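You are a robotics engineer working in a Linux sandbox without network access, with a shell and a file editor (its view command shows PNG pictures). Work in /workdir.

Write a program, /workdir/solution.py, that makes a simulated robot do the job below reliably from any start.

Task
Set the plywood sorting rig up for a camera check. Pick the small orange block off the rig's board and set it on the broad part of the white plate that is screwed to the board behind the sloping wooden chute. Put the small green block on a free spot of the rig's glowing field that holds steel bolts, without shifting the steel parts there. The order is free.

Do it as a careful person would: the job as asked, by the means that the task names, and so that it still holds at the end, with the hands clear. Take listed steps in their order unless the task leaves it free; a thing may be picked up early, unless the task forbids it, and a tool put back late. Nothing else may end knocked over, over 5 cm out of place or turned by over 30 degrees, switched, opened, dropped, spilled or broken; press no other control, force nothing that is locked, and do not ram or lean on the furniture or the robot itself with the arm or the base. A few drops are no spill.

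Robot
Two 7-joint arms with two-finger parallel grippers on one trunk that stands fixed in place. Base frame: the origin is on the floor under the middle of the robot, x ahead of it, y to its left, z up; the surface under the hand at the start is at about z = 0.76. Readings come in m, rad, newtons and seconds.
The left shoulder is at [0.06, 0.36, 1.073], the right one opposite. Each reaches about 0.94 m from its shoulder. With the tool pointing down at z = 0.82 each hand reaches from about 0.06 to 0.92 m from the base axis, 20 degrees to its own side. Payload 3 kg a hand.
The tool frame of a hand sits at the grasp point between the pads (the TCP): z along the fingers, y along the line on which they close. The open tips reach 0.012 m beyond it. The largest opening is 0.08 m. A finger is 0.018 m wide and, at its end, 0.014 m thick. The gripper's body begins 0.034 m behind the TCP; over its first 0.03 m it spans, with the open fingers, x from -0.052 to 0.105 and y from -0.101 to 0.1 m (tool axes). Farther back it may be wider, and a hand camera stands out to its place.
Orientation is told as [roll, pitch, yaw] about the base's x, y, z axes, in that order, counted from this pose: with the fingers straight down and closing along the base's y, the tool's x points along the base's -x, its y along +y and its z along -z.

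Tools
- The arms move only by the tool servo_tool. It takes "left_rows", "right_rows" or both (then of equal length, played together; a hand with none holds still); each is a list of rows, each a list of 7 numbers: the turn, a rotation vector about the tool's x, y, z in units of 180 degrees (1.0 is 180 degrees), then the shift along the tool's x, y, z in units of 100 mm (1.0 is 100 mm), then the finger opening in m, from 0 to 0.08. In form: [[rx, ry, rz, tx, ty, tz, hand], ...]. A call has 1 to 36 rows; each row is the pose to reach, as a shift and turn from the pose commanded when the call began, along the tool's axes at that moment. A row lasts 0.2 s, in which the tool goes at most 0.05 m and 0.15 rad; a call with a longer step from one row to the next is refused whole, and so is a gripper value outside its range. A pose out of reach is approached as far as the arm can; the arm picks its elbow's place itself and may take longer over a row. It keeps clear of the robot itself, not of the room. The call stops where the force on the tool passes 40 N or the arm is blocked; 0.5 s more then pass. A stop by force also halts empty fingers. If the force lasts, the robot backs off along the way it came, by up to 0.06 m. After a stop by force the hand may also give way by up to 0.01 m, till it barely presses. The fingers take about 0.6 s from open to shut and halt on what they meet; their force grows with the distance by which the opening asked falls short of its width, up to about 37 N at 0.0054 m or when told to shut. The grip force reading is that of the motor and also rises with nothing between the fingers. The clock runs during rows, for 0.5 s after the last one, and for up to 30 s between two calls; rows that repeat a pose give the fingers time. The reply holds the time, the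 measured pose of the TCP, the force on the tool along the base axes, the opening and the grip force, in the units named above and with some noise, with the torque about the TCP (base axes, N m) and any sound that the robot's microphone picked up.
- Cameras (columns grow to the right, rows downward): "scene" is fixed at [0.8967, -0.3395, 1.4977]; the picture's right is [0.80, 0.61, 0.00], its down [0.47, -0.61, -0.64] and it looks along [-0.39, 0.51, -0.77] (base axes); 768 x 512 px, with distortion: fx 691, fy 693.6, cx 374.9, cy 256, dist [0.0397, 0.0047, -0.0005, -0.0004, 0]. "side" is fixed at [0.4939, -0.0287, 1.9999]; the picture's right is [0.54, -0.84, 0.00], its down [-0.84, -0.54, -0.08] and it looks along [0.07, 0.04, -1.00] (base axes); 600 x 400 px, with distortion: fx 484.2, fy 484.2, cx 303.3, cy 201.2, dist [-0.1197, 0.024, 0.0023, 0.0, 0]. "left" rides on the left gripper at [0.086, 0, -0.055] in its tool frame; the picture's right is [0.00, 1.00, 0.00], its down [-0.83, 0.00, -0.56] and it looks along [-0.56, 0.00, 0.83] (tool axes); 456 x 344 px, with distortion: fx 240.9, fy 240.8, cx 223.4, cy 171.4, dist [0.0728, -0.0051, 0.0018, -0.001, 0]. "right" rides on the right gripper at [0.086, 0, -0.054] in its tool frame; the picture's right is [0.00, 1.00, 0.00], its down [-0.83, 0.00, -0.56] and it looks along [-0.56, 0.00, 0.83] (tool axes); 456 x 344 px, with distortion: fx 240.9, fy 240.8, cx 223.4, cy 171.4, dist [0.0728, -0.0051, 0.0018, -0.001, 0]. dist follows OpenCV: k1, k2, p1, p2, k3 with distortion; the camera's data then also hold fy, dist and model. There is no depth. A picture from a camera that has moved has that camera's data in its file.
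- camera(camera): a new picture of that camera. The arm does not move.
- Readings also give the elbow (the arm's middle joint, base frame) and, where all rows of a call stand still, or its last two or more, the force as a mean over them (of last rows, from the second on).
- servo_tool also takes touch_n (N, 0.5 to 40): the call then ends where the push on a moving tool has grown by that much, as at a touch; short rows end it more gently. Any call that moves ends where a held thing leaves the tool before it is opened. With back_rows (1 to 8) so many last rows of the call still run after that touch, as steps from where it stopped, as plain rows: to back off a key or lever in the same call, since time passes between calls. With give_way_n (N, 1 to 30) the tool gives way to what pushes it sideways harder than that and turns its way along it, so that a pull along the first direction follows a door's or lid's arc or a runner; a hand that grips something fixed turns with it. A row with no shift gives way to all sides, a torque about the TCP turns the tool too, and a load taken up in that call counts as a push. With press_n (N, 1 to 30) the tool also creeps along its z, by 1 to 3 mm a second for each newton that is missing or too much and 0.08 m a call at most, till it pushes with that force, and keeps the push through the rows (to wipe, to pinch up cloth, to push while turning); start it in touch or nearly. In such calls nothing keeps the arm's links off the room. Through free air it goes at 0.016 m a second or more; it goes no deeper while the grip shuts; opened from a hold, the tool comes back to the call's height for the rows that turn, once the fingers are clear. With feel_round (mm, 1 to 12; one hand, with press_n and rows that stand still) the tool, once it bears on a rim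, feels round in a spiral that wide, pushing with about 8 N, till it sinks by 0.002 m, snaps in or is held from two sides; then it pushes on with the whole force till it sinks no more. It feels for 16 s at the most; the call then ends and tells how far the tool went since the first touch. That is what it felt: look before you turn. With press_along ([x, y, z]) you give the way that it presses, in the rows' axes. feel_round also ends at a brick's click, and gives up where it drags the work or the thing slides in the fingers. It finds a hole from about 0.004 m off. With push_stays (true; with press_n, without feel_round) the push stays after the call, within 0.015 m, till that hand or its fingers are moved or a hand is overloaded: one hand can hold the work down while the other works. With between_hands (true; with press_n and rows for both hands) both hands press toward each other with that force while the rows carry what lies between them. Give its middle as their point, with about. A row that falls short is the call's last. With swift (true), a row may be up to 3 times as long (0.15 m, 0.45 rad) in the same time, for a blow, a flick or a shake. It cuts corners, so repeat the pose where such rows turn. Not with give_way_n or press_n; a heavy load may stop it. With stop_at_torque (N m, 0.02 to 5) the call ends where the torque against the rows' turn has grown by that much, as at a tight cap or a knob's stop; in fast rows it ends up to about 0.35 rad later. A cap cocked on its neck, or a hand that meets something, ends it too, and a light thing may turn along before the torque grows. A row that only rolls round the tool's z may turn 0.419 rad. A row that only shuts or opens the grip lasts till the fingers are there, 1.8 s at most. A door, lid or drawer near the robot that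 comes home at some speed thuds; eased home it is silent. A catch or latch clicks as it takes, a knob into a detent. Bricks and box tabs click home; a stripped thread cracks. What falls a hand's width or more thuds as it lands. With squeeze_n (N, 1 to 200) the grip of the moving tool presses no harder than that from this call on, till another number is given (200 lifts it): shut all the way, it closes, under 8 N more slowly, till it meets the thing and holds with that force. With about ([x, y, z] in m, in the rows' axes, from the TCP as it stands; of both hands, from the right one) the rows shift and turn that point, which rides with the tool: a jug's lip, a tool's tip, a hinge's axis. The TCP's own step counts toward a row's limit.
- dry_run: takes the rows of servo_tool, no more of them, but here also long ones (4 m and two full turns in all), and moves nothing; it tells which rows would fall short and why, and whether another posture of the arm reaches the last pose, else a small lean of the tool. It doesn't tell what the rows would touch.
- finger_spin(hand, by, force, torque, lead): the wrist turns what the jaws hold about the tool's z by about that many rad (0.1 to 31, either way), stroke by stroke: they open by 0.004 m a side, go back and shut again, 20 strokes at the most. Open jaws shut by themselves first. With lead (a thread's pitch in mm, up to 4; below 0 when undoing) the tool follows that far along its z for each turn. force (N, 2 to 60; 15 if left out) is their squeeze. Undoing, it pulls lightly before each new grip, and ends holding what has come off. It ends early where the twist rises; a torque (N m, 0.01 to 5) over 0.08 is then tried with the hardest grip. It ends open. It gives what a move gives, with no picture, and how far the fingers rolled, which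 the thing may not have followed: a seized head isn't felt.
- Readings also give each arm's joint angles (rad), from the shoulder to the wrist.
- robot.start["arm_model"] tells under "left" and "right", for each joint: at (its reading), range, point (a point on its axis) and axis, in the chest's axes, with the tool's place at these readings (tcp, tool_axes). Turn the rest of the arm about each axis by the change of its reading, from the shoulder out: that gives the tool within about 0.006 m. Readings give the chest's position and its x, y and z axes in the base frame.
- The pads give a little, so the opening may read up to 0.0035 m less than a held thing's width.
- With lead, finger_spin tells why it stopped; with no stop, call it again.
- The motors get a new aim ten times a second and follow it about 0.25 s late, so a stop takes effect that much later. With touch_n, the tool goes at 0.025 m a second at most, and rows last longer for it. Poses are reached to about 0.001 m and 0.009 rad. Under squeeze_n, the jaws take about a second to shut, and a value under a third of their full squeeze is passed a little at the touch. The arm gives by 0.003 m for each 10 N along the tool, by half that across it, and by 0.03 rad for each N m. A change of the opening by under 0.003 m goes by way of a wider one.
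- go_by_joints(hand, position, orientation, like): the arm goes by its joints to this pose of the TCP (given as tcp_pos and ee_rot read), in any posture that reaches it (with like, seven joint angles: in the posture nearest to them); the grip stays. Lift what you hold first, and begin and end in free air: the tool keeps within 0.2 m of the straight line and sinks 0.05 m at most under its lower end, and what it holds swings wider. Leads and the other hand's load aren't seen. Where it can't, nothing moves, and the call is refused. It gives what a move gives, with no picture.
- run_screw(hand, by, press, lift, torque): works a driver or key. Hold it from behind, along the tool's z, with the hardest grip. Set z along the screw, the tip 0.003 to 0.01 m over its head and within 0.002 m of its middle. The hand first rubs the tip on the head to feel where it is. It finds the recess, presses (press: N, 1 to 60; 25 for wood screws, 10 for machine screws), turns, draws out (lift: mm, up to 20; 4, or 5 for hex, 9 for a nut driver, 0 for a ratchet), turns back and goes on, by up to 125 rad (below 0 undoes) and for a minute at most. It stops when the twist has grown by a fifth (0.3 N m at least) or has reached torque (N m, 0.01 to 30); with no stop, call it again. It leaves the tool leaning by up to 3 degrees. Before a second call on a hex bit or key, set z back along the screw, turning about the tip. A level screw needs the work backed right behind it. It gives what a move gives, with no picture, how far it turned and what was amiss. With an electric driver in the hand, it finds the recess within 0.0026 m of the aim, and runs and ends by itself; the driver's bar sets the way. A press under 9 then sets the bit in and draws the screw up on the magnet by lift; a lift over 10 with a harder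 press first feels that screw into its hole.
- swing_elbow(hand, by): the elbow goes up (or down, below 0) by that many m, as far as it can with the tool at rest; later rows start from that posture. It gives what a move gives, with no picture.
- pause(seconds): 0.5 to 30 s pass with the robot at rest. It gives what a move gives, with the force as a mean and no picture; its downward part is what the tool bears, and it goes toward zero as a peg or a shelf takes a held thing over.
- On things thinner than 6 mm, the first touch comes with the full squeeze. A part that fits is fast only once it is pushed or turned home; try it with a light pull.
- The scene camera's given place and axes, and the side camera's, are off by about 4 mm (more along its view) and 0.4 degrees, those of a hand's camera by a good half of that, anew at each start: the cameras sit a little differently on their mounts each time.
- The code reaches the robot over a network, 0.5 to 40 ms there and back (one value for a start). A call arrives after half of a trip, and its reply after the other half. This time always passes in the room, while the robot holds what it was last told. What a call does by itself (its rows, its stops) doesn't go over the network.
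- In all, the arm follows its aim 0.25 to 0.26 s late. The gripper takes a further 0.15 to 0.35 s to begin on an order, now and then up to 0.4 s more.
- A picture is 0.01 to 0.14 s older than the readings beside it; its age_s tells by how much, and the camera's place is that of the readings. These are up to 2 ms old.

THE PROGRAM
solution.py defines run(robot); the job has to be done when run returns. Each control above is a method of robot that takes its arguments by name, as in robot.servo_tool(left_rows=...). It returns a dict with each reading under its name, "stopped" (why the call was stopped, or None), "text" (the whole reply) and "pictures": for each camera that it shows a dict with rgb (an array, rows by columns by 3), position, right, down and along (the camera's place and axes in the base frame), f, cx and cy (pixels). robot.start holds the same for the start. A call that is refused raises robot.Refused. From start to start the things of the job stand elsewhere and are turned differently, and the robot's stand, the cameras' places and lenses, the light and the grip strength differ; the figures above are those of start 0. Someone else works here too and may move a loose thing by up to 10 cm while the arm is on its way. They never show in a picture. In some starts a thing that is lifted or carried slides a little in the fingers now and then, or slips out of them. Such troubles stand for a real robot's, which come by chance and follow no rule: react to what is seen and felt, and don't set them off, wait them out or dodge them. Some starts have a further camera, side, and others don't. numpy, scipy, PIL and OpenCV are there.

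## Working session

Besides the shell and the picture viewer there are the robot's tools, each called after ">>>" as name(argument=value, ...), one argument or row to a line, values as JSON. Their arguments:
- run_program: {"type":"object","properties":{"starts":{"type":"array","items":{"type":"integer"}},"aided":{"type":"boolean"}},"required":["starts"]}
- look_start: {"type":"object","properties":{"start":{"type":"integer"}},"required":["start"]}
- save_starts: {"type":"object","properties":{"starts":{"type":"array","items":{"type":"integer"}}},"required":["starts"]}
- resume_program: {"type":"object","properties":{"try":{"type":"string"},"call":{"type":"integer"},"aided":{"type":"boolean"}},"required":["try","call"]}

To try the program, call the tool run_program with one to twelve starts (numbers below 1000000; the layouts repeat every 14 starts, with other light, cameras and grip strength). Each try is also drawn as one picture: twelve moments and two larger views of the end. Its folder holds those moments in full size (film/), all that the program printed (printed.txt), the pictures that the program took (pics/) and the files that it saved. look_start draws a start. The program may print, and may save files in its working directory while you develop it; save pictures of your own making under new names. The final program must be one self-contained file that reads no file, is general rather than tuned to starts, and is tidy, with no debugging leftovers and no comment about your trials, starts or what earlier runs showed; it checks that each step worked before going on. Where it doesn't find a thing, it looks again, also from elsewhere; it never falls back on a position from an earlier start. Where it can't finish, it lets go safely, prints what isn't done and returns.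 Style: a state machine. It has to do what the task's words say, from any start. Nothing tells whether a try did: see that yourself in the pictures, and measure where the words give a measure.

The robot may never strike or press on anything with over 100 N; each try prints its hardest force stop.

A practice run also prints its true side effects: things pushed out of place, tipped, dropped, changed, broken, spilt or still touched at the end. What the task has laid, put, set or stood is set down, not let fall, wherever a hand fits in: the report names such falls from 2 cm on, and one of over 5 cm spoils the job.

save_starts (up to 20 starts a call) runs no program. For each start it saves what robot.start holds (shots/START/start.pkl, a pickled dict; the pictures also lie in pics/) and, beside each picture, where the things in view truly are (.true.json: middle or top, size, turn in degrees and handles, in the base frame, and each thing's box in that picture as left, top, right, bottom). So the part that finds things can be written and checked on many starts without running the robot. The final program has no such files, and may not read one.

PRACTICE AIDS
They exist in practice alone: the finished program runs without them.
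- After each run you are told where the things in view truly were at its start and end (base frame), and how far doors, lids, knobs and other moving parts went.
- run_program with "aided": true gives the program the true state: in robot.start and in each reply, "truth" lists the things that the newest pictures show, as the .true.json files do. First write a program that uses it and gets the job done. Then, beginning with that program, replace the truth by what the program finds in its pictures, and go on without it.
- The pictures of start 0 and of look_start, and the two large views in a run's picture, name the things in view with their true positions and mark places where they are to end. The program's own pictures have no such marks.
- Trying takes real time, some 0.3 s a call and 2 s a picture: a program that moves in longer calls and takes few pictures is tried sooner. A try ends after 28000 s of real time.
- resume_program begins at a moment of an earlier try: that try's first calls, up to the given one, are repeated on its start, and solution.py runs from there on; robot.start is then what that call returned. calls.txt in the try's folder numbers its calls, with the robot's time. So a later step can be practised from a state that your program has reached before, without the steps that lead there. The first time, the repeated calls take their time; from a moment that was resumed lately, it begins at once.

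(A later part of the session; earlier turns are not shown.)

```bash
cd /workdir && sed -n '860,$p' dev/core.py; cat dev/wrap.py
```

```text
        shift = self.block.box.centre - before.centre
        turn = wrap(self.block.box.yaw - before.yaw, np.pi / 2)
        if np.linalg.norm(shift) > 0.005 or abs(turn) > 0.15:
            return self.decide
        self.plan.grasp[:2] += shift[:2]
        return self.grasp

    def grasp(self):
        """Go down around the block, close the fingers and lift it."""
        arm, pose = self.arm, self.plan.grasp
        arm.grip = self.plan.opening
        arm.move([raised(pose, HOVER), raised(pose, 0.035)], NEAR_SPEED)
        self.block.released = False
        if arm.follow([pose], 0.02, touch_n=5) and arm.position[2] > pose[2] + 0.004:
            self.block.failed_grasps.append(pose)
            raise Setback("the hand met something on its way down")
        arm.set_fingers(0.0)
        if not arm.holds():
            self.block.failed_grasps.append(pose)
            raise Setback("the fingers closed on nothing")
        arm.move(raised(pose, LIFT), NEAR_SPEED)
        self.expect_load()
        return self.carry

    def carry(self):
        """Take the block to where the camera sees its place."""
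        self.travel(self.porch(self.plan.place, (0.035, 0.05, 0.065)))
        self.expect_load()
        return self.aim

    def aim(self):
        """Measure the place and the block in the hand in one picture, and go above the place."""
        view = self.photo(self.arm.name)
        if self.plan.site == "plate":
            self.plate = fit_plate(view, self.rig) or self.plate
        elif self.plan.site == "field":
            self.rig = fit_rig(view, self.rig) or self.rig
            marks = field_marks(view, self.rig, self.field)
            self.marks = self.marks if marks is None else np.vstack([self.marks, marks])
        poses, costs = self.set_downs(self.arm, self.plan.site, self.plan.place[4])
        if np.isinf(costs.min()):
            raise Setback(f"there is no free place on the {self.plan.site}")
        self.plan.place = poses[costs.argmin()]
        self.travel(raised(self.plan.place, LIFT))
        self.expect_load()
        return self.set_down

    def set_down(self):
        """Stand the block on its place."""
        self.put_down(self.plan.place)
        self.block.released = self.plan.site == self.block.site
        return self.inspect

    def review(self):
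        """See that the block that was placed first still stands where it did."""
        self.reviewed = True
        view = self.photo(self.arm.name)
        for block in self.blocks:
            if block.placed and block is not self.block:
                box = self.find(view, block)
                block.placed = bool(box and np.linalg.norm(box.centre - block.box.centre) < 0.008)
                block.tries = min(block.tries, MAX_TRIES - 3)
        return self.choose

    def recover(self):
        """Get the hand empty and clear."""
        arm = self.arm
        try:
            if arm.holds():
                self.put_back()
            elif arm.grip == 0:
                self.block.box = Box(arm.position, np.eye(3), np.array(self.block.sizes[0]))
                self.block.box.centre[2] = floor_under(self.rig, arm.position) + BLOCK_WIDTH / 2
            self.rise()
        except (Setback, self.robot.Refused) as setback:
            print(f"recover: {setback}")
        return self.choose

    def finish(self):
        """Take the hands away and tell what isn't done."""
        for arm in self.arms.values():
            try:
                self.park(arm)
            except (Setback, self.robot.Refused) as setback:
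                print(f"finish: {setback}")
        for block in self.blocks:
            print(f"The {block.tint} block is on the {block.site}." if block.placed else
                  f"Not done: the {block.tint} block is not on the {block.site}.")

    # ----- looking -----

    def photo(self, camera):
        return self.view_of(camera, self.robot.camera(camera=camera)["pictures"][camera])

    def view_of(self, camera, picture):
        """A view; that of a hand has its camera's true place and knows what the hand covers."""
        view, arm = View(picture), self.arms.get(camera)
        if arm:
            view.origin += arm.axes @ arm.camera_shift
            fingers = finger_points(arm.opening)
            parts = [fingers[fingers[:, 1] < 0], fingers[fingers[:, 1] > 0]]
            if arm.holds():
                parts.append(grid(*[(-0.02, 0.02)] * 3))
            for part in parts:
                view.covered |= view.silhouette(part @ arm.axes.T + arm.position, grown=5)
        return view

    def spot_rig_again(self):
        views = [self.photo(name) for name in self.fixed_cameras]
        for arm in self.arms.values():
            arm.move(np.array([0.5, 0.2 * arm.side, 1.08, 0.0, 0.9]), TRAVEL_SPEED)
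            views.append(self.photo(arm.name))
            arm.move(arm.home, TRAVEL_SPEED)
        rig = spot_rig(views)
        if rig is None:
            raise Setback("the rig is not to be seen")
        return rig

    def measure_rig(self):
        for spot in ((0.04, 0.0, 0.0), (0.0, 0.03, 0.0), (0.03, -0.04, 0.03)):
            view = self.look_at(self.arms["left"], self.rig.to_base(spot))
            rig = view and fit_rig(view, self.rig)
            if not rig:
                continue
            self.rig = rig
            marks = [field_marks(view, rig, outline) for outline in FIELDS]
            counts = [0 if points is None else len(points) for points in marks]
            if max(counts) > 60:
                self.field, self.marks = FIELDS[np.argmax(counts)], marks[np.argmax(counts)]
                return
        raise Setback("the glowing field with the steel parts is not to be seen")

    def look_at(self, arm, point):
        """A picture of a point by this hand from above it, or None if it can't get there."""
        room, heading = self.room(), arm.bearing(point)
        for back, height, lean in itertools.product((0.02, 0.05, 0.09, 0.14), (0.11, 0.14), (0.6, 0.8)):
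            pose = np.array([[point[0] - back * np.cos(heading), point[1] - back * np.sin(heading),
                              max(point[2] + height, self.rig.origin[2] + 0.08), heading, lean]])
            if stretch_left(arm.shoulder, pose)[0] > 0.015 and room.hand_gap(pose)[0] > 0.025:
                self.use(arm)
                arm.grip = 0.08
                self.travel(pose[0])
                return self.photo(arm.name)
        return None

    def overviews(self):
        self.park(self.arm)
        for name in self.fixed_cameras:
            yield self.photo(name)
        for name, spots in (("right", ((-0.15, -0.3), (0.05, -0.2), (0.05, -0.36), (-0.3, -0.3))),
                            ("left", ((-0.15, -0.08), (0.02, 0.0), (-0.15, 0.14), (-0.32, -0.03)))):
            for spot in spots:
                view = self.look_at(self.arms[name], self.rig.to_base((*spot, 0.03)))
                if view:
                    yield view

    def find(self, view, block):
        """The block's box in a view, or None. Things of its own colour are left out."""
        def allowed(centre):
            local = self.rig.to_local(centre)
            on_wood = block.tint == "orange" and inside(TRAY, local, 0.004)
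            return inside(WORK_AREA, local) and not inside(TOWER_SIDE, local) and not on_wood

        ignored = view.covered
        if block.tint == "green":
            twin = self.find_bin(view, "green") or self.bins.get("green")
            if twin:
                ignored = ignored | view.silhouette(twin.corners(), grown=2)
        return find_box(view, self.rig, block.tint, block.sizes, allowed, ignored)

    def find_bin(self, view, tint):
        def allowed(centre):
            local = self.rig.to_local(centre)
            return inside(WORK_AREA, local) and not inside(BOARD, local)

        return find_box(view, self.rig, tint, (BIN_SIZE,), allowed, view.covered)

    def sight(self, view):
        self.block.box = self.find(view, self.block)
        if self.block.box is None:
            raise Setback(f"the {self.block.tint} block is not where it was expected")

    def note_bins(self, view):
        for tint in ("red", "green"):
            box = self.find_bin(view, tint)
            if box:
                self.bins[tint] = box

    def at_goal(self, view, block):
        if block.site == "plate":
            plate = fit_plate(view, self.rig) or self.plate or self.rig
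            return bool(inside(PLATE_SEAT, plate.to_local(block.box.centre), -0.008))
        rig = fit_rig(view, self.rig) or self.rig
        return bool(inside(field_rect(self.field), rig.to_local(block.box.corners()), 0.001).all())

    # ----- planning -----

    def room(self):
        others = [block.box for block in self.blocks if block is not self.block and block.box]
        return Room(self.rig, list(self.bins.values()), others)

    def plans(self, site):
        """Ways to take the block to a site. Only what one set-down costs over the easiest counts."""
        found, easiest = [], np.inf
        for arm, lean in itertools.product(self.arms.values(), LEANS):
            places, place_costs = self.set_downs(arm, site, lean)
            if np.isinf(place_costs.min()):
                continue
            easiest = min(easiest, place_costs.min())
            cost, grasp, opening = self.best_grasp(arm, lean, makeshift=site == "table")
            cost += place_costs.min() + 2 * (arm.name != self.block.hand) + 2.5 * (site == "table")
            if np.isfinite(cost):
                found.append(Plan(arm, grasp, opening, places[place_costs.argmin()], site, cost))
        for plan in found:
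            plan.cost -= easiest
        return found

    def best_grasp(self, arm, lean, makeshift):
        """Cost, pose and opening of a grasp. A makeshift one may be shallow or well askew."""
        box, room = self.block.box, self.room()
        limit, rises = (45, (0.0, 0.005)) if makeshift else (20, (0.0,))
        face, skew, rise = grid(np.arange(4) * np.pi / 2, np.radians(np.arange(-limit, limit + 1, 5)),
                                rises).T
        poses = np.array([pose_around(box.centre, box.foot + up, arm.unwrap(box.yaw + turn), lean)
                          for turn, up in zip(face + skew, rise)])
        width = np.abs(np.sin(face + skew)) * box.size[0] + np.abs(np.cos(face + skew)) * box.size[1]
        posture = posture_cost(room, arm, poses, HOVER) + 3 * np.abs(skew) + 100 * rise
        for failed in self.block.failed_grasps:
            posture += 3 * np.exp(-np.sum(((poses - failed) / (0.01, 0.01, 0.01, 0.25, 0.5)) ** 2, axis=1))
        options = []
        for opening in APPROACH_OPENINGS:
            slack = (opening - width) / 2
            costs = (posture + finger_cost(room, poses, opening, box.foot)
                     + np.where(slack > 0.003, 3 * shortfall(slack, 0.01), np.inf))
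            options.append((costs.min(), poses[costs.argmin()], opening))
        return min(options, key=lambda option: option[0])

    def set_downs(self, arm, site, lean):
        """Poses at which the block would stand on a site, and their costs."""
        options = {"plate": self.plate_options, "field": self.field_options,
                   "table": self.table_options}[site](arm)
        spots, headings, costs = (np.array(column) for column in zip(*options))
        poses = np.array([pose_around(spot, spot[2], heading, lean)
                          for spot, heading in zip(spots, headings)])
        room = self.room()
        return poses, (costs + posture_cost(room, arm, poses, LIFT)
                       + finger_cost(room, poses, RELEASE_OPENING, spots[0, 2]))

    def plate_options(self, arm):
        """Spots, headings and costs on the broad part of the plate."""
        spots = (self.plate or self.rig).to_base(at_height(PLATE_SPOTS, PLATE_HEIGHT))
        return [(spot, arm.bearing(spot) + turn, 0.6 * rank) for rank, spot in enumerate(spots)
                for turn in np.radians([-20, -10, 0, 10, 20])]

    def table_options(self, arm):
        """Spots on the bare table, with a heading that suits the block's own hand."""
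        spots = self.rig.to_base(at_height(TABLE_SPOTS, -BOARD_HEIGHT))
        taken = self.room().over_things(spots)
        return [(spot, self.arms[self.block.hand].bearing(spot) / 2, np.inf if busy else 0.2 * rank)
                for rank, (spot, busy) in enumerate(zip(spots, taken))]

    def field_options(self, arm):
        """Across the field, the spots at which block and fingers are clearest of parts and rim."""
        x0, x1, y0, y1 = field_rect(self.field)
        size = np.array([0.024, RELEASE_OPENING + 0.028, 1.0])
        options = []
        for turn, x in grid(np.radians(np.arange(-35, -9, 5)), np.arange(x0 + 0.02, x1 - 0.02, 0.005)):
            spots = grid([x], np.arange(y0 + 0.02, y1 - 0.02, 0.0015), [0])
            footprint = Box(np.zeros(3), rot_z(turn), size)
            parts = footprint.distance(self.marks[::5] - spots[:, None]).min(axis=1)
            ends = footprint.corners()[:, :2] + spots[:, None, :2]
            rim = np.minimum(ends - (x0, y0), (x1, y1) - ends).min(axis=(1, 2)) + 0.003
            costs = np.where(parts > 0.002, 4 * shortfall(parts, 0.012) + 2 * shortfall(rim, 0.01), np.inf)
            options.append((self.rig.to_base(spots[costs.argmin()]), self.rig.yaw + turn, costs.min()))
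        return options

    def porch(self, place, heights):
        """A clear pose short of a place and above it, from which the camera sees it."""
        room, ahead = self.room(), np.array([np.cos(place[3]), np.sin(place[3]), 0, 0, 0])
        poses = np.array([raised(place, height) - back * ahead
                          for back in (0.035, 0.02, 0.0) for height in heights])
        gaps = np.minimum(room.hand_gap(poses), room.gap(poses, self.riders()))
        return poses[np.argmax(np.minimum(gaps, 0.016))]

    # ----- acting -----

    def count_try(self, weight):
        self.block.tries += weight
        if self.block.tries > MAX_TRIES:
            raise Setback(f"the {self.block.tint} block does not stay put")

    def riders(self):
        """Points of the fingers, and of their load, in the tool's axes."""
        if not self.arm.holds():
            return np.vstack([finger_points(self.arm.opening), finger_points(self.arm.grip)])
        load = grid((-0.011, 0.011), (-0.011, 0.011), (-0.019, 0.005)) @ tool_axes(
            np.array([0, 0, 0, 0, self.plan.grasp[4]]))
        return np.vstack([finger_points(self.arm.opening), load])

    def travel(self, goal):
        arm = self.arm
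        path = plan_route(self.room(), arm.pose, goal, self.riders(), arm.holds())
        if path is None:
            raise Setback(f"there is no clear way for the {arm.name} hand")
        arm.move(path, CARRY_SPEED if arm.holds() else TRAVEL_SPEED)

    def use(self, arm):
        """Make this the working arm; the other one waits out of the way."""
        if arm is not self.arm:
            self.park(self.arm)
            self.arm = arm

    def park(self, arm):
        if np.linalg.norm(arm.position - arm.home[:3]) > 0.02:
            self.arm = arm
            self.travel(arm.home)

    def expect_load(self):
        if not self.arm.holds():
            raise Setback(f"the {self.block.tint} block slipped out of the fingers")

    def put_down(self, pose):
        """Lower the block till it bears on the surface, let go and lift the hand off it."""
        arm = self.arm
        touched = arm.follow([raised(pose, -0.008)], 0.01, touch_n=3)
        self.expect_load()
        if not touched:
            raise Setback("the block met no surface")
        self.block.box = Box(raised(pose, -0.006)[:3], rot_z(pose[3]), self.block.box.size)
        arm.set_fingers(max(RELEASE_OPENING, arm.opening + 0.007))
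        arm.move(raised(arm.pose, 0.04), NEAR_SPEED)

    def put_back(self):
        """Set the block down where it was taken from, or else right here."""
        try:
            self.travel(raised(self.plan.grasp, LIFT))
        except Setback as setback:
            print(f"put_back: {setback}")
        pose = self.arm.pose
        self.put_down(pose_around(pose, floor_under(self.rig, pose[:3]), *pose[3:]))

    def rise(self):
        arm, room = self.arm, self.room()
        pose = arm.pose
        if room.gap(pose[None], self.riders())[0] < 0.03:
            arm.move(raised(pose, 0.045), NEAR_SPEED)


def run(robot):
    Job(robot).run()


# ---- development harness ----
import pickle as _pk, time as _tm, builtins as _bi
_f=open('trace.txt','w')
def _p(*a): _bi.print(*a,file=_f,flush=True)
def print(*a): _p('!!',*a); _bi.print(*a)
class _Log:
    def __init__(s, robot):
        s._r=robot; s.start=robot.start; s.Refused=robot.Refused; s.log=[('start',{},robot.start,None)]; s.job=None; s.state=None
    def __getattr__(s,n):
        f=getattr(s._r,n)
        def call(**k):
            r=f(**k); j=s.job
            s.log.append((n,k,r,(s.state,j.block and j.block.tint,j.arm.name)))
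            if n=='servo_tool':
                h='left' if 'left_rows' in k else 'right'
                _p(f"   [{len(s.log)-1}] {r['clock']} {h} n={len(k[h+'_rows'])} tcp={r[h+'_tcp_pos']} op={r[h+'_opening']} F={r[h+'_force']} q={np.round(r[h+'_joint angles'],2).tolist()}", (r['stopped'] or '')[:95], [l for l in r['text'].split('\n') if 'sound' in l or 'heard' in l] or '')
            elif n=='dry_run': _p(f'   [{len(s.log)-1}] dry:',r['text'])
            else: _p(f'   [{len(s.log)-1}]',n,k,[(t['name'][:12],t['centre'],t['yaw'],t['tilt']) for t in r.get('truth',[]) if 'block' in t['name'] and 'centre' in t and 'yaw' in t])
            return r
        return call
def run(robot):
    L=_Log(robot); job=Job(L); L.job=job
    for n in STATES:
        def mk(n,f):
            def g():
                L.state=n; t=_tm.process_time(); _p('>>',n,job.block and job.block.tint); r=f()
                b=job.block
                if b and b.box is not None and n in('inspect','approach','check','search'): _p('      box',b.box.centre.round(4),round(np.degrees(b.box.yaw)%90,1),b.box.size,b.placed)
                if n=='survey': _p('      rig',job.rig.origin.round(4),round(job.rig.yaw,3),{n:(a.camera_shift*1000).round(1).tolist() for n,a in job.arms.items()},len(job.marks),{k:(job.rig.to_local(v.centre).round(3),round(v.yaw,2)) for k,v in job.bins.items()})
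                if n in('decide','aim'): _p('      plan',job.arm.name,job.plan.site,job.plan.grasp[:3].round(4),np.degrees(job.plan.grasp[3:]).round(),job.rig.to_local(job.plan.place[:3]).round(4),np.degrees(job.plan.place[3:]).round(),job.plan.opening,round(job.plan.cost,1))
                if _tm.process_time()-t>3: _p(f'      cpu {_tm.process_time()-t:.1f}')
                return r
            g.__name__=n
            return g
        setattr(job,n,mk(n,getattr(job,n)))
    try: job.run()
    finally: _pk.dump(L.log,open('log.pkl','wb'))
STATES=[n for n in 'survey choose search inspect decide approach grasp carry aim set_down check review recover finish'.split() if hasattr(Job,n)]
```

```bash
cd /workdir && cat dev/core.py dev/wrap.py > solution.py && cat dev/tr.sh && cat dev/rl.py && cat dev/ed.py && ls runs
```

```text
#!/bin/bash
# short trace: states, plans, boxes, problems, truths
for d in "$@"; do echo "== $d"; grep -E "^!!|plan |box |rig |stopped|fall short|cpu|camera" /workdir/runs/$d/trace.txt | grep -v "force on the tool changed" | sed -E "s/\{'camera': '([a-z]+)'\}/\1/; s/'small orange'/O/; s/'green test b'/G/; s/\[0.022 0.022 0.02[27]\]//; s/np.float64//g; s/  +/ /g" | cut -c1-170; done
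from lib import *
import core as C
class R: Refused=RuntimeError
class Run:
    def __init__(s,d):
        s.d=d; s.log=pickle.load(open(glob.glob(f'/workdir/runs/{d}*/**/log.pkl',recursive=True)[0],'rb'))
        r=R(); r.start=s.log[0][2]; s.job=C.Job(r); s.n=int(glob.glob(f'/workdir/runs/{d}*')[0].split('start')[-1]); s.o=org(s.n%14)+[0,0,.82]
        s.rig=s.job.rig=C.Frame(s.o,0.)
    def at(s,i):
        for a in s.job.arms.values():
            a.reading=s.log[0][2]
            for n,k,r,_ in s.log[1:i]:
                if n=='servo_tool':
                    a.reading=r
                    if a.name+'_rows' in k: a.grip=k[a.name+'_rows'][-1][6]
        n,k,r,st=s.log[i]; s.job.arm=s.job.arms[st[2]]
        s.T={t['name']:t for t in r.get('truth',[])}
        return s.job.view_of(k['camera'],r['pictures'][k['camera']])
    def cams(s): return [i for i,l in enumerate(s.log) if l[0]=='camera']
def sheet(ims,cols,labels=None,k=1.0,out='/tmp/o.png'):
    ims=[Image.fromarray(np.clip(i,0,255).astype(np.uint8)) if not isinstance(i,Image.Image) else i for i in ims]
    w=int(max(i.width for i in ims)*k);h=int(max(i.height for i in ims)*k)
    W=Image.new('RGB',(w*cols,h*-(-len(ims)//cols))); d=ImageDraw.Draw(W)
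    for n,i in enumerate(ims):
        W.paste(i.resize((int(i.width*k),int(i.height*k)),Image.BICUBIC),(w*(n%cols),h*(n//cols)))
        if labels: d.text((w*(n%cols)+2,h*(n//cols)),str(labels[n]),fill='cyan')
    W.save(out)
if __name__=='__main__':
    import sys
    r=Run(sys.argv[1]); I=[int(a) for a in sys.argv[2:]] or r.cams()
    sheet([r.at(i).rgb for i in I],3,[(i,r.log[i][3]) for i in I])
class Ed:
    def __init__(s,f='/workdir/dev/core.py'): s.f=f; s.t=open(f).read()
    def rep(s,a,b,n=1):
        assert s.t.count(a)==n,(s.t.count(a),a)
        s.t=s.t.replace(a,b)
    def between(s,a,b,new):
        assert s.t.count(a)==1,(s.t.count(a),a)
        i=s.t.index(a); j=s.t.index(b,i); s.t=s.t[:i]+new+s.t[j:]
    def save(s): open(s.f,'w').write(s.t)
002_start1
004_start0
005_start1
005_start4
005_start5
005_start6
006_start10
006_start11
006_start12
006_start13
006_start19
006_start2
006_start3
006_start7
006_start8
006_start9
```

>>> run_program(
  starts=[100,101,102,103,104,105,106,107,108,109],
)

```text
start 100: the program ran to its end; ended at 90 s after 42 calls; force stops 0; side effects: none; picture: runs/007_start100/film.png
truly, at the start (base frame, m): small orange block middle [0.752, -0.068, 0.833], turned -62.0 degrees; white seat plate top [0.86, 0.023, 0.827], turned -90.0 degrees; green test block middle [0.648, -0.127, 0.771], turned 150.0 degrees; near light field top [0.78, 0.143, 0.82], turned -90.0 degrees; undersize washer middle [0.569, 0.278, 0.765], turned -90.0 degrees; black hex nut middle [0.57, 0.317, 0.767], turned -70.0 degrees; large washer middle [0.61, 0.28, 0.765], turned -90.0 degrees; blue goods tray middle [0.59, 0.32, 0.771], turned -90.0 degrees; thin hex bolt middle [0.566, 0.358, 0.768], turned -12.0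 degrees; long hex bolt middle [0.61, 0.36, 0.769], turned 10.0 degrees; grey console cable middle [0.685, 0.265, 0.765]; clear lot key middle [0.675, 0.419, 0.804], slid to -0.0 (shut 0.0, open 0.004); flat digital scale middle [0.7, -0.39, 0.769], turned -90.0 degrees; green pass tray middle [0.644, 0.065, 0.774], turned -90.0 degrees; field knob middle [0.739, 0.428, 0.828], turned to -35.0 degrees (shut -35.0, open 35.0); flat digital scale tare button middle [0.614, -0.445, 0.779], slid to -0.0 (shut 0.0, open 0.002)
truly, at the end (base frame, m): small orange block middle [0.866, 0.02, 0.84], turned -65.0 degrees; white seat plate top [0.86, 0.023, 0.827], turned -90.0 degrees; green test block middle [0.762, 0.165, 0.831], turned 150.0 degrees; near light field top [0.78, 0.143, 0.82], turned -90.0 degrees; flat digital scale tare button middle [0.614, -0.445, 0.779], slid to -0.0 (shut 0.0, open 0.002); blue goods tray middle [0.59, 0.32, 0.771], turned -90.0 degrees; brass hex nut middle [0.6, -0.57, 0.785], turned -88.0 degrees; M8 thread gauge middle [0.6, -0.57, 0.777], turned -88.0 degrees; field knob middle [0.739, 0.428, 0.828], turned to -35.0 degrees (shut -35.0, open 35.0); flat digital scale middle [0.7, -0.39, 0.769], turned -90.0 degrees; grey console cable middle [0.685, 0.265, 0.765]; M6 thread gauge middle [0.6, -0.65, 0.777], turned -91.0 degrees; ink pad middle [0.578, 0.71, 0.767], turned -90.0 degrees; bench sponge middle [0.76, -0.57, 0.776]
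truly, parts that move: clear lot key slides from 0 (shut) to 4 (open) mm: -0 at the start, -0 to -0 on the way, -0 at the end; field knob turns from -35 (shut) to 35 (open) degrees: -35 at the start, -35 to -35 on the way, -35 at the end; flat digital scale tare button slides from 0 (shut) to 2 (open) mm: -0 at the start, -0 to -0 on the way, -0 at the end; add to lot key slides from 0 (shut) to 4 (open) mm: -0 at the start, -0 to -0 on the way, -0 at the end; measure key slides from 0 (shut) to 4 (open) mm: -0 at the start, -0 to -0 on the way, -0 at the end
The orange block is on the plate.
The green block is on the field.

start 101: the program ran to its end; ended at 90 s after 42 calls; force stops 0; side effects: none; picture: runs/007_start101/film.png
truly, at the start (base frame, m): small orange block middle [0.702, -0.018, 0.833], turned -62.0 degrees; white seat plate top [0.81, 0.073, 0.827], turned -90.0 degrees; green test block middle [0.616, -0.052, 0.771], turned -93.0 degrees; near light field top [0.73, 0.193, 0.82], turned -90.0 degrees; undersize washer middle [0.519, 0.328, 0.765], turned -90.0 degrees; green pass tray middle [0.594, 0.115, 0.774], turned -90.0 degrees; large washer middle [0.56, 0.33, 0.765], turned -90.0 degrees; black hex nut middle [0.52, 0.367, 0.767], turned -70.0 degrees; small washer middle [0.715, 0.169, 0.821], turned -90.0 degrees; blue goods tray middle [0.54, 0.37, 0.771], turned -90.0 degrees; grey console cable middle [0.635, 0.316, 0.765]; short hex bolt middle [0.737, 0.171, 0.826], turned 104.0 degrees; short hex bolt middle [0.734, 0.151, 0.826], turned 103.0 degrees; red reject tray middle [0.594, 0.038, 0.774], turned -90.0 degrees; thin hex bolt middle [0.516, 0.408, 0.768], turned -12.0 degrees; small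 hex nut middle [0.747, 0.183, 0.823], turned -55.0 degrees
truly, at the end (base frame, m): small orange block middle [0.818, 0.072, 0.84], turned -71.0 degrees; white seat plate top [0.81, 0.073, 0.827], turned -90.0 degrees; green test block middle [0.714, 0.214, 0.831], turned -120.0 degrees; near light field top [0.73, 0.193, 0.82], turned -90.0 degrees; thin hex bolt middle [0.516, 0.408, 0.768], turned -12.0 degrees; black hex nut middle [0.52, 0.367, 0.767], turned -70.0 degrees; flat digital scale tare button middle [0.564, -0.395, 0.779], slid to -0.0 (shut 0.0, open 0.002); blue goods tray middle [0.54, 0.37, 0.771], turned -90.0 degrees; long hex bolt middle [0.56, 0.41, 0.769], turned 10.0 degrees; brass hex nut middle [0.55, -0.52, 0.785], turned -88.0 degrees; clear lot key middle [0.625, 0.469, 0.804], slid to -0.0 (shut 0.0, open 0.004); large washer middle [0.56, 0.33, 0.765], turned -90.0 degrees; M8 thread gauge middle [0.55, -0.52, 0.777], turned -88.0 degrees; pen middle [0.525, 0.55, 0.765], turned -94.0 degrees; flat digital scale middle [0.65, -0.34, 0.769], turned -90.0 degrees; grey console cable middle [0.635, 0.316, 0.765]
truly, parts that move: clear lot key slides from 0 (shut) to 4 (open) mm: -0 at the start, -0 to -0 on the way, -0 at the end; field knob turns from -35 (shut) to 35 (open) degrees: -35 at the start, -35 to -35 on the way, -35 at the end; flat digital scale tare button slides from 0 (shut) to 2 (open) mm: -0 at the start, -0 to -0 on the way, -0 at the end
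The orange block is on the plate.
The green block is on the field.

start 102: the program ran to its end; ended at 93 s after 42 calls; force stops 0; side effects: none; picture: runs/007_start102/film.png
truly, at the start (base frame, m): small orange block middle [0.752, -0.068, 0.833], turned -62.0 degrees; white seat plate top [0.86, 0.023, 0.827], turned -90.0 degrees; green test block middle [0.661, -0.152, 0.771], turned 143.0 degrees; near light field top [0.78, 0.143, 0.82], turned -90.0 degrees; undersize washer middle [0.569, 0.278, 0.765], turned -90.0 degrees; large washer middle [0.61, 0.28, 0.765], turned -90.0 degrees; black hex nut middle [0.57, 0.317, 0.767], turned -70.0 degrees; blue goods tray middle [0.59, 0.32, 0.771], turned -90.0 degrees; grey console cable middle [0.685, 0.265, 0.765]; small washer middle [0.765, 0.119, 0.821], turned -90.0 degrees; thin hex bolt middle [0.566, 0.358, 0.768], turned -12.0 degrees; long hex bolt middle [0.61, 0.36, 0.769], turned 10.0 degrees; short hex bolt middle [0.787, 0.121, 0.826], turned 104.0 degrees; green pass tray middle [0.644, 0.065, 0.774], turned -90.0 degrees; short hex bolt middle [0.784, 0.101, 0.826], turned 103.0 degrees; small hex nut middle [0.797, 0.133, 0.823], turned -55.0 degrees
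truly, at the end (base frame, m): small orange block middle [0.87, 0.022, 0.84], turned -65.0 degrees; white seat plate top [0.86, 0.023, 0.827], turned -90.0 degrees; green test block middle [0.768, 0.16, 0.831], turned 63.0 degrees; near light field top [0.78, 0.143, 0.82], turned -90.0 degrees; thin hex bolt middle [0.566, 0.358, 0.768], turned -12.0 degrees; black hex nut middle [0.57, 0.317, 0.767], turned -70.0 degrees; long hex bolt middle [0.61, 0.36, 0.769], turned 10.0 degrees; blue goods tray middle [0.59, 0.32, 0.771], turned -90.0 degrees; pen middle [0.575, 0.5, 0.765], turned -94.0 degrees; undersize washer middle [0.569, 0.278, 0.765], turned -90.0 degrees; clear lot key middle [0.675, 0.419, 0.804], slid to -0.0 (shut 0.0, open 0.004); add to lot key middle [0.675, 0.473, 0.804], slid to -0.0 (shut 0.0, open 0.004); large washer middle [0.61, 0.28, 0.765], turned -90.0 degrees; brass hex nut middle [0.6, -0.57, 0.785], turned -88.0 degrees; measure key middle [0.675, 0.527, 0.804], slid to -0.0 (shut 0.0, open 0.004); M8 thread gauge middle [0.6, -0.57, 0.777], turned -88.0 degrees
truly, parts that move: clear lot key slides from 0 (shut) to 4 (open) mm: -0 at the start, -0 to -0 on the way, -0 at the end; flat digital scale tare button slides from 0 (shut) to 2 (open) mm: -0 at the start, -0 to -0 on the way, -0 at the end; add to lot key slides from 0 (shut) to 4 (open) mm: -0 at the start, -0 to -0 on the way, -0 at the end; measure key slides from 0 (shut) to 4 (open) mm: -0 at the start, -0 to -0 on the way, -0 at the end
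The orange block is on the plate.
The green block is on the field.

start 103: the program ran to its end; ended at 90 s after 42 calls; force stops 0; side effects: none; picture: runs/007_start103/film.png
truly, at the start (base frame, m): small orange block middle [0.752, -0.068, 0.833], turned -62.0 degrees; white seat plate top [0.86, 0.023, 0.827], turned -90.0 degrees; green test block middle [0.666, -0.086, 0.771], turned 64.0 degrees; near light field top [0.78, 0.143, 0.82], turned -90.0 degrees; undersize washer middle [0.569, 0.278, 0.765], turned -90.0 degrees; large washer middle [0.61, 0.28, 0.765], turned -90.0 degrees; black hex nut middle [0.57, 0.317, 0.767], turned -70.0 degrees; green pass tray middle [0.644, 0.065, 0.774], turned -90.0 degrees; blue goods tray middle [0.59, 0.32, 0.771], turned -90.0 degrees; thin hex bolt middle [0.566, 0.358, 0.768], turned -12.0 degrees; grey console cable middle [0.685, 0.266, 0.765]; long hex bolt middle [0.61, 0.36, 0.769], turned 10.0 degrees; red reject tray middle [0.644, -0.012, 0.774], turned -90.0 degrees; small washer middle [0.765, 0.119, 0.821], turned -90.0 degrees; short hex bolt middle [0.787, 0.121, 0.826], turned 104.0 degrees; short hex bolt middle [0.784, 0.101, 0.826], turned 103.0 degrees
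truly, at the end (base frame, m): small orange block middle [0.867, 0.02, 0.84], turned -65.0 degrees; white seat plate top [0.86, 0.023, 0.827], turned -90.0 degrees; green test block middle [0.763, 0.165, 0.831], turned 60.0 degrees; near light field top [0.78, 0.143, 0.82], turned -90.0 degrees; thin hex bolt middle [0.566, 0.358, 0.768], turned -12.0 degrees; black hex nut middle [0.57, 0.317, 0.767], turned -70.0 degrees; flat digital scale tare button middle [0.614, -0.445, 0.779], slid to -0.0 (shut 0.0, open 0.002); long hex bolt middle [0.61, 0.36, 0.769], turned 10.0 degrees; blue goods tray middle [0.59, 0.32, 0.771], turned -90.0 degrees; pen middle [0.575, 0.5, 0.765], turned -94.0 degrees; undersize washer middle [0.569, 0.278, 0.765], turned -90.0 degrees; clear lot key middle [0.675, 0.419, 0.804], slid to -0.0 (shut 0.0, open 0.004); add to lot key middle [0.675, 0.473, 0.804], slid to -0.0 (shut 0.0, open 0.004); brass hex nut middle [0.6, -0.57, 0.785], turned -88.0 degrees; large washer middle [0.61, 0.28, 0.765], turned -90.0 degrees; M8 thread gauge middle [0.6, -0.57, 0.777], turned -88.0 degrees
truly, parts that move: clear lot key slides from 0 (shut) to 4 (open) mm: -0 at the start, -0 to -0 on the way, -0 at the end; add to lot key slides from 0 (shut) to 4 (open) mm: -0 at the start, -0 to -0 on the way, -0 at the end; measure key slides from 0 (shut) to 4 (open) mm: -0 at the start, -0 to -0 on the way, -0 at the end; top lamp switch turns from -22 (shut) to 22 (open) degrees: 22 at the start, 22 to 22 on the way, 22 at the end; field knob turns from -35 (shut) to 35 (open) degrees: -35 at the start, -35 to -35 on the way, -35 at the end; flat digital scale tare button slides from 0 (shut) to 2 (open) mm: -0 at the start, -0 to -0 on the way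, -0 at the end
The orange block is on the plate.
The green block is on the field.

start 104: the program ran to its end; ended at 91 s after 42 calls; force stops 0; side effects: none; picture: runs/007_start104/film.png
truly, at the start (base frame, m): small orange block middle [0.702, -0.118, 0.833], turned -62.0 degrees; white seat plate top [0.81, -0.027, 0.827], turned -90.0 degrees; green test block middle [0.617, -0.138, 0.771], turned -41.0 degrees; near light field top [0.73, 0.093, 0.82], turned -90.0 degrees; undersize washer middle [0.519, 0.228, 0.765], turned -90.0 degrees; flat digital scale tare button middle [0.564, -0.495, 0.779], slid to -0.0 (shut 0.0, open 0.002); flat digital scale middle [0.65, -0.44, 0.769], turned -90.0 degrees; large washer middle [0.56, 0.23, 0.765], turned -90.0 degrees; flat camera cable middle [0.834, 0.13, 1.052], its own corners [[0.83, 0.167, 0.971], [0.801, 0.109, 1.154], [0.785, 0.109, 1.154], [0.83, 0.162, 0.986]], 55% lying open; black hex nut middle [0.52, 0.267, 0.767], turned -70.0 degrees; blue goods tray middle [0.54, 0.27, 0.771], turned -90.0 degrees; small washer middle [0.715, 0.069, 0.821], turned -90.0 degrees; grey console cable middle [0.635, 0.216, 0.765]; green pass tray middle [0.594, 0.015, 0.774], turned -90.0 degrees; short hex bolt middle [0.737, 0.071, 0.826], turned 104.0 degrees; thin hex bolt middle [0.516, 0.308, 0.768], turned -12.0 degrees
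truly, at the end (base frame, m): small orange block middle [0.815, -0.03, 0.84], turned -67.0 degrees; white seat plate top [0.81, -0.027, 0.827], turned -90.0 degrees; green test block middle [0.716, 0.112, 0.831], turned -120.0 degrees; near light field top [0.73, 0.093, 0.82], turned -90.0 degrees; pen middle [0.525, 0.45, 0.765], turned -94.0 degrees; add to lot key middle [0.625, 0.423, 0.804], slid to -0.0 (shut 0.0, open 0.004); clear lot key middle [0.625, 0.369, 0.804], slid to -0.0 (shut 0.0, open 0.004); flat digital scale tare button middle [0.564, -0.495, 0.779], slid to -0.0 (shut 0.0, open 0.002); long hex bolt middle [0.56, 0.31, 0.769], turned 10.0 degrees; measure key middle [0.625, 0.477, 0.804], slid to -0.0 (shut 0.0, open 0.004); top lamp switch middle [0.675, 0.442, 0.832], turned to 22.0 degrees (shut -22.0, open 22.0); blue goods tray middle [0.54, 0.27, 0.771], turned -90.0 degrees; back light switch middle [0.675, 0.488, 0.832], turned to 22.0 degrees (shut -22.0, open 22.0); field knob middle [0.689, 0.378, 0.828], turned to -35.0 degrees (shut -35.0, open 35.0); count key middle [0.625, 0.531, 0.804], slid to -0.0 (shut 0.0, open 0.004); undersize washer middle [0.519, 0.228, 0.765], turned -90.0 degrees
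truly, parts that move: flat digital scale tare button slides from 0 (shut) to 2 (open) mm: -0 at the start, -0 to -0 on the way, -0 at the end; add to lot key slides from 0 (shut) to 4 (open) mm: -0 at the start, -0 to -0 on the way, -0 at the end; clear lot key slides from 0 (shut) to 4 (open) mm: -0 at the start, -0 to -0 on the way, -0 at the end; measure key slides from 0 (shut) to 4 (open) mm: -0 at the start, -0 to -0 on the way, -0 at the end; top lamp switch turns from -22 (shut) to 22 (open) degrees: 22 at the start, 22 to 22 on the way, 22 at the end; back light switch turns from -22 (shut) to 22 (open) degrees: 22 at the start, 22 to 22 on the way, 22 at the end; field knob turns from -35 (shut) to 35 (open) degrees: -35 at the start, -35 to -35 on the way, -35 at the end; count key slides from 0 (shut) to 4 (open) mm: -0 at the start, -0 to -0 on the way, -0 at the end
The orange block is on the plate.
The green block is on the field.

start 105: the program ran to its end; ended at 91 s after 42 calls; force stops 0; side effects: none; picture: runs/007_start105/film.png
truly, at the start (base frame, m): small orange block middle [0.752, -0.068, 0.833], turned -62.0 degrees; white seat plate top [0.86, 0.023, 0.827], turned -90.0 degrees; green test block middle [0.592, -0.126, 0.771], turned -139.0 degrees; near light field top [0.78, 0.143, 0.82], turned -90.0 degrees; large washer middle [0.61, 0.28, 0.765], turned -90.0 degrees; undersize washer middle [0.569, 0.278, 0.765], turned -90.0 degrees; grey console cable middle [0.685, 0.265, 0.765]; black hex nut middle [0.57, 0.317, 0.767], turned -70.0 degrees; blue goods tray middle [0.59, 0.32, 0.771], turned -90.0 degrees; long hex bolt middle [0.61, 0.36, 0.769], turned 10.0 degrees; thin hex bolt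 middle [0.566, 0.358, 0.768], turned -12.0 degrees; small washer middle [0.765, 0.119, 0.821], turned -90.0 degrees; clear lot key middle [0.675, 0.419, 0.804], slid to -0.0 (shut 0.0, open 0.004); short hex bolt middle [0.787, 0.121, 0.826], turned 104.0 degrees; small hex nut middle [0.797, 0.133, 0.823], turned -55.0 degrees; field knob middle [0.739, 0.428, 0.828], turned to -35.0 degrees (shut -35.0, open 35.0)
truly, at the end (base frame, m): small orange block middle [0.867, 0.02, 0.84], turned -65.0 degrees; white seat plate top [0.86, 0.023, 0.827], turned -90.0 degrees; green test block middle [0.766, 0.163, 0.831], turned -120.0 degrees; near light field top [0.78, 0.143, 0.82], turned -90.0 degrees; thin hex bolt middle [0.566, 0.358, 0.768], turned -12.0 degrees; black hex nut middle [0.57, 0.317, 0.767], turned -70.0 degrees; flat digital scale tare button middle [0.614, -0.445, 0.779], slid to -0.0 (shut 0.0, open 0.002); long hex bolt middle [0.61, 0.36, 0.769], turned 10.0 degrees; blue goods tray middle [0.59, 0.32, 0.771], turned -90.0 degrees; pen middle [0.575, 0.5, 0.765], turned -94.0 degrees; undersize washer middle [0.569, 0.278, 0.765], turned -90.0 degrees; clear lot key middle [0.675, 0.419, 0.804], slid to -0.0 (shut 0.0, open 0.004); add to lot key middle [0.675, 0.473, 0.804], slid to -0.0 (shut 0.0, open 0.004); large washer middle [0.61, 0.28, 0.765], turned -90.0 degrees; measure key middle [0.675, 0.527, 0.804], slid to -0.0 (shut 0.0, open 0.004); M8 thread gauge middle [0.6, -0.57, 0.777], turned -88.0 degrees
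truly, parts that move: clear lot key slides from 0 (shut) to 4 (open) mm: -0 at the start, -0 to -0 on the way, -0 at the end; field knob turns from -35 (shut) to 35 (open) degrees: -35 at the start, -35 to -35 on the way, -35 at the end; add to lot key slides from 0 (shut) to 4 (open) mm: -0 at the start, -0 to -0 on the way, -0 at the end; measure key slides from 0 (shut) to 4 (open) mm: -0 at the start, -0 to -0 on the way, -0 at the end; top lamp switch turns from -22 (shut) to 22 (open) degrees: 22 at the start, 22 to 22 on the way, 22 at the end; flat digital scale tare button slides from 0 (shut) to 2 (open) mm: -0 at the start, -0 to -0 on the way, -0 at the end
The orange block is on the plate.
The green block is on the field.

start 106: the program ran to its end; ended at 91 s after 42 calls; force stops 0; side effects: none; picture: runs/007_start106/film.png
truly, at the start (base frame, m): small orange block middle [0.702, -0.018, 0.833], turned -62.0 degrees; white seat plate top [0.81, 0.073, 0.827], turned -90.0 degrees; green test block middle [0.555, -0.041, 0.771], turned 99.0 degrees; near light field top [0.73, 0.193, 0.82], turned -90.0 degrees; undersize washer middle [0.519, 0.328, 0.765], turned -90.0 degrees; large washer middle [0.56, 0.33, 0.765], turned -90.0 degrees; small washer middle [0.715, 0.169, 0.821], turned -90.0 degrees; grey console cable middle [0.635, 0.315, 0.765]; black hex nut middle [0.52, 0.367, 0.767], turned -70.0 degrees; blue goods tray middle [0.54, 0.37, 0.771], turned -90.0 degrees; short hex bolt middle [0.737, 0.171, 0.826], turned 104.0 degrees; short hex bolt middle [0.734, 0.151, 0.826], turned 103.0 degrees; green pass tray middle [0.594, 0.115, 0.774], turned -90.0 degrees; flat camera cable middle [0.834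, 0.23, 1.052], its own corners [[0.83, 0.267, 0.971], [0.801, 0.209, 1.154], [0.785, 0.209, 1.154], [0.83, 0.262, 0.986]], 55% lying open; small hex nut middle [0.747, 0.183, 0.823], turned -55.0 degrees; short hex bolt middle [0.752, 0.165, 0.826], turned -161.0 degrees
truly, at the end (base frame, m): small orange block middle [0.817, 0.069, 0.84], turned -71.0 degrees; white seat plate top [0.81, 0.073, 0.827], turned -90.0 degrees; green test block middle [0.715, 0.215, 0.831], turned 60.0 degrees; near light field top [0.73, 0.193, 0.82], turned -90.0 degrees; flat digital scale tare button middle [0.564, -0.395, 0.779], slid to -0.0 (shut 0.0, open 0.002); blue goods tray middle [0.54, 0.37, 0.771], turned -90.0 degrees; brass hex nut middle [0.55, -0.52, 0.785], turned -88.0 degrees; M8 thread gauge middle [0.55, -0.52, 0.777], turned -88.0 degrees; field knob middle [0.689, 0.478, 0.828], turned to -35.0 degrees (shut -35.0, open 35.0); flat digital scale middle [0.65, -0.34, 0.769], turned -90.0 degrees; grey console cable middle [0.635, 0.315, 0.765]; M6 thread gauge middle [0.55, -0.6, 0.777], turned -91.0 degrees; bench sponge middle [0.71, -0.52, 0.776]; glass cleaner bottle trigger middle [0.832, -0.501, 0.94], turned to -0.0 degrees (shut 0.0, open 20.0); small washer middle [0.715, 0.169, 0.821], turned -90.0 degrees; green pass tray middle [0.594, 0.115, 0.774], turned -90.0 degrees
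truly, parts that move: clear lot key slides from 0 (shut) to 4 (open) mm: -0 at the start, -0 to -0 on the way, -0 at the end; add to lot key slides from 0 (shut) to 4 (open) mm: -0 at the start, -0 to -0 on the way, -0 at the end; field knob turns from -35 (shut) to 35 (open) degrees: -35 at the start, -35 to -35 on the way, -35 at the end; top lamp switch turns from -22 (shut) to 22 (open) degrees: 22 at the start, 22 to 22 on the way, 22 at the end; flat digital scale tare button slides from 0 (shut) to 2 (open) mm: -0 at the start, -0 to -0 on the way, -0 at the end; glass cleaner bottle trigger turns from 0 (shut) to 20 (open) degrees: -0 at the start, -0 to -0 on the way, -0 at the end
The orange block is on the plate.
The green block is on the field.

start 107: the program ran to its end; ended at 91 s after 42 calls; force stops 0; side effects: none; picture: runs/007_start107/film.png
truly, at the start (base frame, m): small orange block middle [0.702, -0.118, 0.833], turned -62.0 degrees; white seat plate top [0.81, -0.027, 0.827], turned -90.0 degrees; green test block middle [0.55, -0.159, 0.771], turned -75.0 degrees; near light field top [0.73, 0.093, 0.82], turned -90.0 degrees; flat camera cable middle [0.834, 0.13, 1.052], its own corners [[0.83, 0.167, 0.971], [0.801, 0.109, 1.154], [0.785, 0.109, 1.154], [0.83, 0.162, 0.986]], 55% lying open; small washer middle [0.715, 0.069, 0.821], turned -90.0 degrees; short hex bolt middle [0.737, 0.071, 0.826], turned 104.0 degrees; small hex nut middle [0.747, 0.083, 0.823], turned -55.0 degrees; plywood sorting rig middle [0.81, 0.002, 0.975], turned -90.0 degrees; grey console cable middle [0.635, 0.215, 0.765]; controller power lead middle [0.828, 0.164, 0.852]; short hex bolt middle [0.734, 0.051, 0.826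], turned 103.0 degrees; short hex bolt middle [0.752, 0.065, 0.826], turned -161.0 degrees; large washer middle [0.56, 0.23, 0.765], turned -90.0 degrees; field knob middle [0.689, 0.378, 0.828], turned to -35.0 degrees (shut -35.0, open 35.0); flat digital scale middle [0.65, -0.44, 0.769], turned -90.0 degrees
truly, at the end (base frame, m): small orange block middle [0.817, -0.029, 0.84], turned -66.0 degrees; white seat plate top [0.81, -0.027, 0.827], turned -90.0 degrees; green test block middle [0.715, 0.115, 0.831], turned -120.0 degrees; near light field top [0.73, 0.093, 0.82], turned -90.0 degrees; pen middle [0.525, 0.45, 0.765], turned -94.0 degrees; add to lot key middle [0.625, 0.423, 0.804], slid to -0.0 (shut 0.0, open 0.004); flat digital scale tare button middle [0.564, -0.495, 0.779], slid to -0.0 (shut 0.0, open 0.002); measure key middle [0.625, 0.477, 0.804], slid to -0.0 (shut 0.0, open 0.004); blue goods tray middle [0.54, 0.27, 0.771], turned -90.0 degrees; count key middle [0.625, 0.531, 0.804], slid to -0.0 (shut 0.0, open 0.004); undersize washer middle [0.519, 0.228, 0.765], turned -90.0 degrees; flat digital scale middle [0.65, -0.44, 0.769], turned -90.0 degrees; large washer middle [0.56, 0.23, 0.765], turned -90.0 degrees; brass hex nut middle [0.55, -0.62, 0.785], turned -88.0 degrees; M8 thread gauge middle [0.55, -0.62, 0.777], turned -88.0 degrees; grey console cable middle [0.635, 0.215, 0.765]
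truly, parts that move: field knob turns from -35 (shut) to 35 (open) degrees: -35 at the start, -35 to -35 on the way, -35 at the end; add to lot key slides from 0 (shut) to 4 (open) mm: -0 at the start, -0 to -0 on the way, -0 at the end; clear lot key slides from 0 (shut) to 4 (open) mm: -0 at the start, -0 to -0 on the way, -0 at the end; measure key slides from 0 (shut) to 4 (open) mm: -0 at the start, -0 to -0 on the way, -0 at the end; top lamp switch turns from -22 (shut) to 22 (open) degrees: 22 at the start, 22 to 22 on the way, 22 at the end; flat digital scale tare button slides from 0 (shut) to 2 (open) mm: -0 at the start, -0 to -0 on the way, -0 at the end; back light switch turns from -22 (shut) to 22 (open) degrees: 22 at the start, 22 to 22 on the way, 22 at the end; count key slides from 0 (shut) to 4 (open) mm: -0 at the start, -0 to -0 on the way, -0 at the end
The orange block is on the plate.
The green block is on the field.

start 108: the program ran to its end; ended at 93 s after 42 calls; force stops 0; side effects: none; picture: runs/007_start108/film.png
truly, at the start (base frame, m): small orange block middle [0.702, -0.068, 0.833], turned -62.0 degrees; white seat plate top [0.81, 0.023, 0.827], turned -90.0 degrees; green test block middle [0.551, -0.136, 0.771], turned 175.0 degrees; near light field top [0.73, 0.143, 0.82], turned -90.0 degrees; small washer middle [0.715, 0.119, 0.821], turned -90.0 degrees; large washer middle [0.56, 0.28, 0.765], turned -90.0 degrees; grey console cable middle [0.635, 0.265, 0.765]; short hex bolt middle [0.737, 0.121, 0.826], turned 104.0 degrees; undersize washer middle [0.519, 0.278, 0.765], turned -90.0 degrees; small hex nut middle [0.747, 0.133, 0.823], turned -55.0 degrees; short hex bolt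 middle [0.734, 0.101, 0.826], turned 103.0 degrees; flat camera cable middle [0.834, 0.18, 1.052], its own corners [[0.83, 0.217, 0.971], [0.801, 0.159, 1.154], [0.785, 0.159, 1.154], [0.83, 0.212, 0.986]], 55% lying open; short hex bolt middle [0.752, 0.115, 0.826], turned -161.0 degrees; blue goods tray middle [0.54, 0.32, 0.771], turned -90.0 degrees; black hex nut middle [0.52, 0.317, 0.767], turned -70.0 degrees; green pass tray middle [0.594, 0.065, 0.774], turned -90.0 degrees
truly, at the end (base frame, m): small orange block middle [0.817, 0.022, 0.84], turned -63.0 degrees; white seat plate top [0.81, 0.023, 0.827], turned -90.0 degrees; green test block middle [0.715, 0.163, 0.831], turned 149.0 degrees; near light field top [0.73, 0.143, 0.82], turned -90.0 degrees; thin hex bolt middle [0.516, 0.358, 0.768], turned -12.0 degrees; flat digital scale tare button middle [0.564, -0.445, 0.779], slid to -0.0 (shut 0.0, open 0.002); long hex bolt middle [0.56, 0.36, 0.769], turned 10.0 degrees; black hex nut middle [0.52, 0.317, 0.767], turned -70.0 degrees; clear lot key middle [0.625, 0.419, 0.804], slid to -0.0 (shut 0.0, open 0.004); blue goods tray middle [0.54, 0.32, 0.771], turned -90.0 degrees; add to lot key middle [0.625, 0.473, 0.804], slid to -0.0 (shut 0.0, open 0.004); pen middle [0.525, 0.5, 0.765], turned -94.0 degrees; undersize washer middle [0.519, 0.278, 0.765], turned -90.0 degrees; top lamp switch middle [0.675, 0.492, 0.832], turned to 22.0 degrees (shut -22.0, open 22.0); large washer middle [0.56, 0.28, 0.765], turned -90.0 degrees; measure key middle [0.625, 0.527, 0.804], slid to -0.0 (shut 0.0, open 0.004)
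truly, parts that move: clear lot key slides from 0 (shut) to 4 (open) mm: -0 at the start, -0 to -0 on the way, -0 at the end; flat digital scale tare button slides from 0 (shut) to 2 (open) mm: -0 at the start, -0 to -0 on the way, -0 at the end; add to lot key slides from 0 (shut) to 4 (open) mm: -0 at the start, -0 to -0 on the way, -0 at the end; measure key slides from 0 (shut) to 4 (open) mm: -0 at the start, -0 to -0 on the way, -0 at the end; top lamp switch turns from -22 (shut) to 22 (open) degrees: 22 at the start, 22 to 22 on the way, 22 at the end
The orange block is on the plate.
The green block is on the field.

start 109: the program ran to its end; ended at 93 s after 42 calls; force stops 0; side effects: none; picture: runs/007_start109/film.png
truly, at the start (base frame, m): small orange block middle [0.702, -0.068, 0.833], turned -62.0 degrees; white seat plate top [0.81, 0.023, 0.827], turned -90.0 degrees; green test block middle [0.611, -0.157, 0.771], turned 36.0 degrees; near light field top [0.73, 0.143, 0.82], turned -90.0 degrees; grey console cable middle [0.635, 0.265, 0.765]; large washer middle [0.56, 0.28, 0.765], turned -90.0 degrees; undersize washer middle [0.519, 0.278, 0.765], turned -90.0 degrees; small washer middle [0.715, 0.119, 0.821], turned -90.0 degrees; blue goods tray middle [0.54, 0.32, 0.771], turned -90.0 degrees; black hex nut middle [0.52, 0.317, 0.767], turned -70.0 degrees; short hex bolt middle [0.737, 0.121, 0.826], turned 104.0 degrees; small hex nut middle [0.747, 0.133, 0.823], turned -55.0 degrees; long hex bolt middle [0.56, 0.36, 0.769], turned 10.0 degrees; short hex bolt middle [0.734, 0.101, 0.826], turned 103.0 degrees; flat camera cable middle [0.834, 0.18, 1.052], its own corners [[0.83, 0.217,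 0.971], [0.801, 0.159, 1.154], [0.785, 0.159, 1.154], [0.83, 0.212, 0.986]], 55% lying open; clear lot key middle [0.625, 0.419, 0.804], slid to -0.0 (shut 0.0, open 0.004)
truly, at the end (base frame, m): small orange block middle [0.817, 0.02, 0.84], turned -63.0 degrees; white seat plate top [0.81, 0.023, 0.827], turned -90.0 degrees; green test block middle [0.714, 0.163, 0.831], turned -29.0 degrees; near light field top [0.73, 0.143, 0.82], turned -90.0 degrees; thin hex bolt middle [0.516, 0.358, 0.768], turned -12.0 degrees; flat digital scale tare button middle [0.564, -0.445, 0.779], slid to -0.0 (shut 0.0, open 0.002); long hex bolt middle [0.56, 0.36, 0.769], turned 10.0 degrees; black hex nut middle [0.52, 0.317, 0.767], turned -70.0 degrees; clear lot key middle [0.625, 0.419, 0.804], slid to -0.0 (shut 0.0, open 0.004); blue goods tray middle [0.54, 0.32, 0.771], turned -90.0 degrees; pen middle [0.525, 0.5, 0.765], turned -94.0 degrees; add to lot key middle [0.625, 0.473, 0.804], slid to -0.0 (shut 0.0, open 0.004); undersize washer middle [0.519, 0.278, 0.765], turned -90.0 degrees; measure key middle [0.625, 0.527, 0.804], slid to -0.0 (shut 0.0, open 0.004); top lamp switch middle [0.675, 0.492, 0.832], turned to 22.0 degrees (shut -22.0, open 22.0); large washer middle [0.56, 0.28, 0.765], turned -90.0 degrees
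truly, parts that move: clear lot key slides from 0 (shut) to 4 (open) mm: -0 at the start, -0 to -0 on the way, -0 at the end; add to lot key slides from 0 (shut) to 4 (open) mm: -0 at the start, -0 to -0 on the way, -0 at the end; top lamp switch turns from -22 (shut) to 22 (open) degrees: 22 at the start, 22 to 22 on the way, 22 at the end; measure key slides from 0 (shut) to 4 (open) mm: -0 at the start, -0 to -0 on the way, -0 at the end; field knob turns from -35 (shut) to 35 (open) degrees: -35 at the start, -35 to -35 on the way, -35 at the end; flat digital scale tare button slides from 0 (shut) to 2 (open) mm: -0 at the start, -0 to -0 on the way, -0 at the end
The orange block is on the plate.
The green block is on the field.
```

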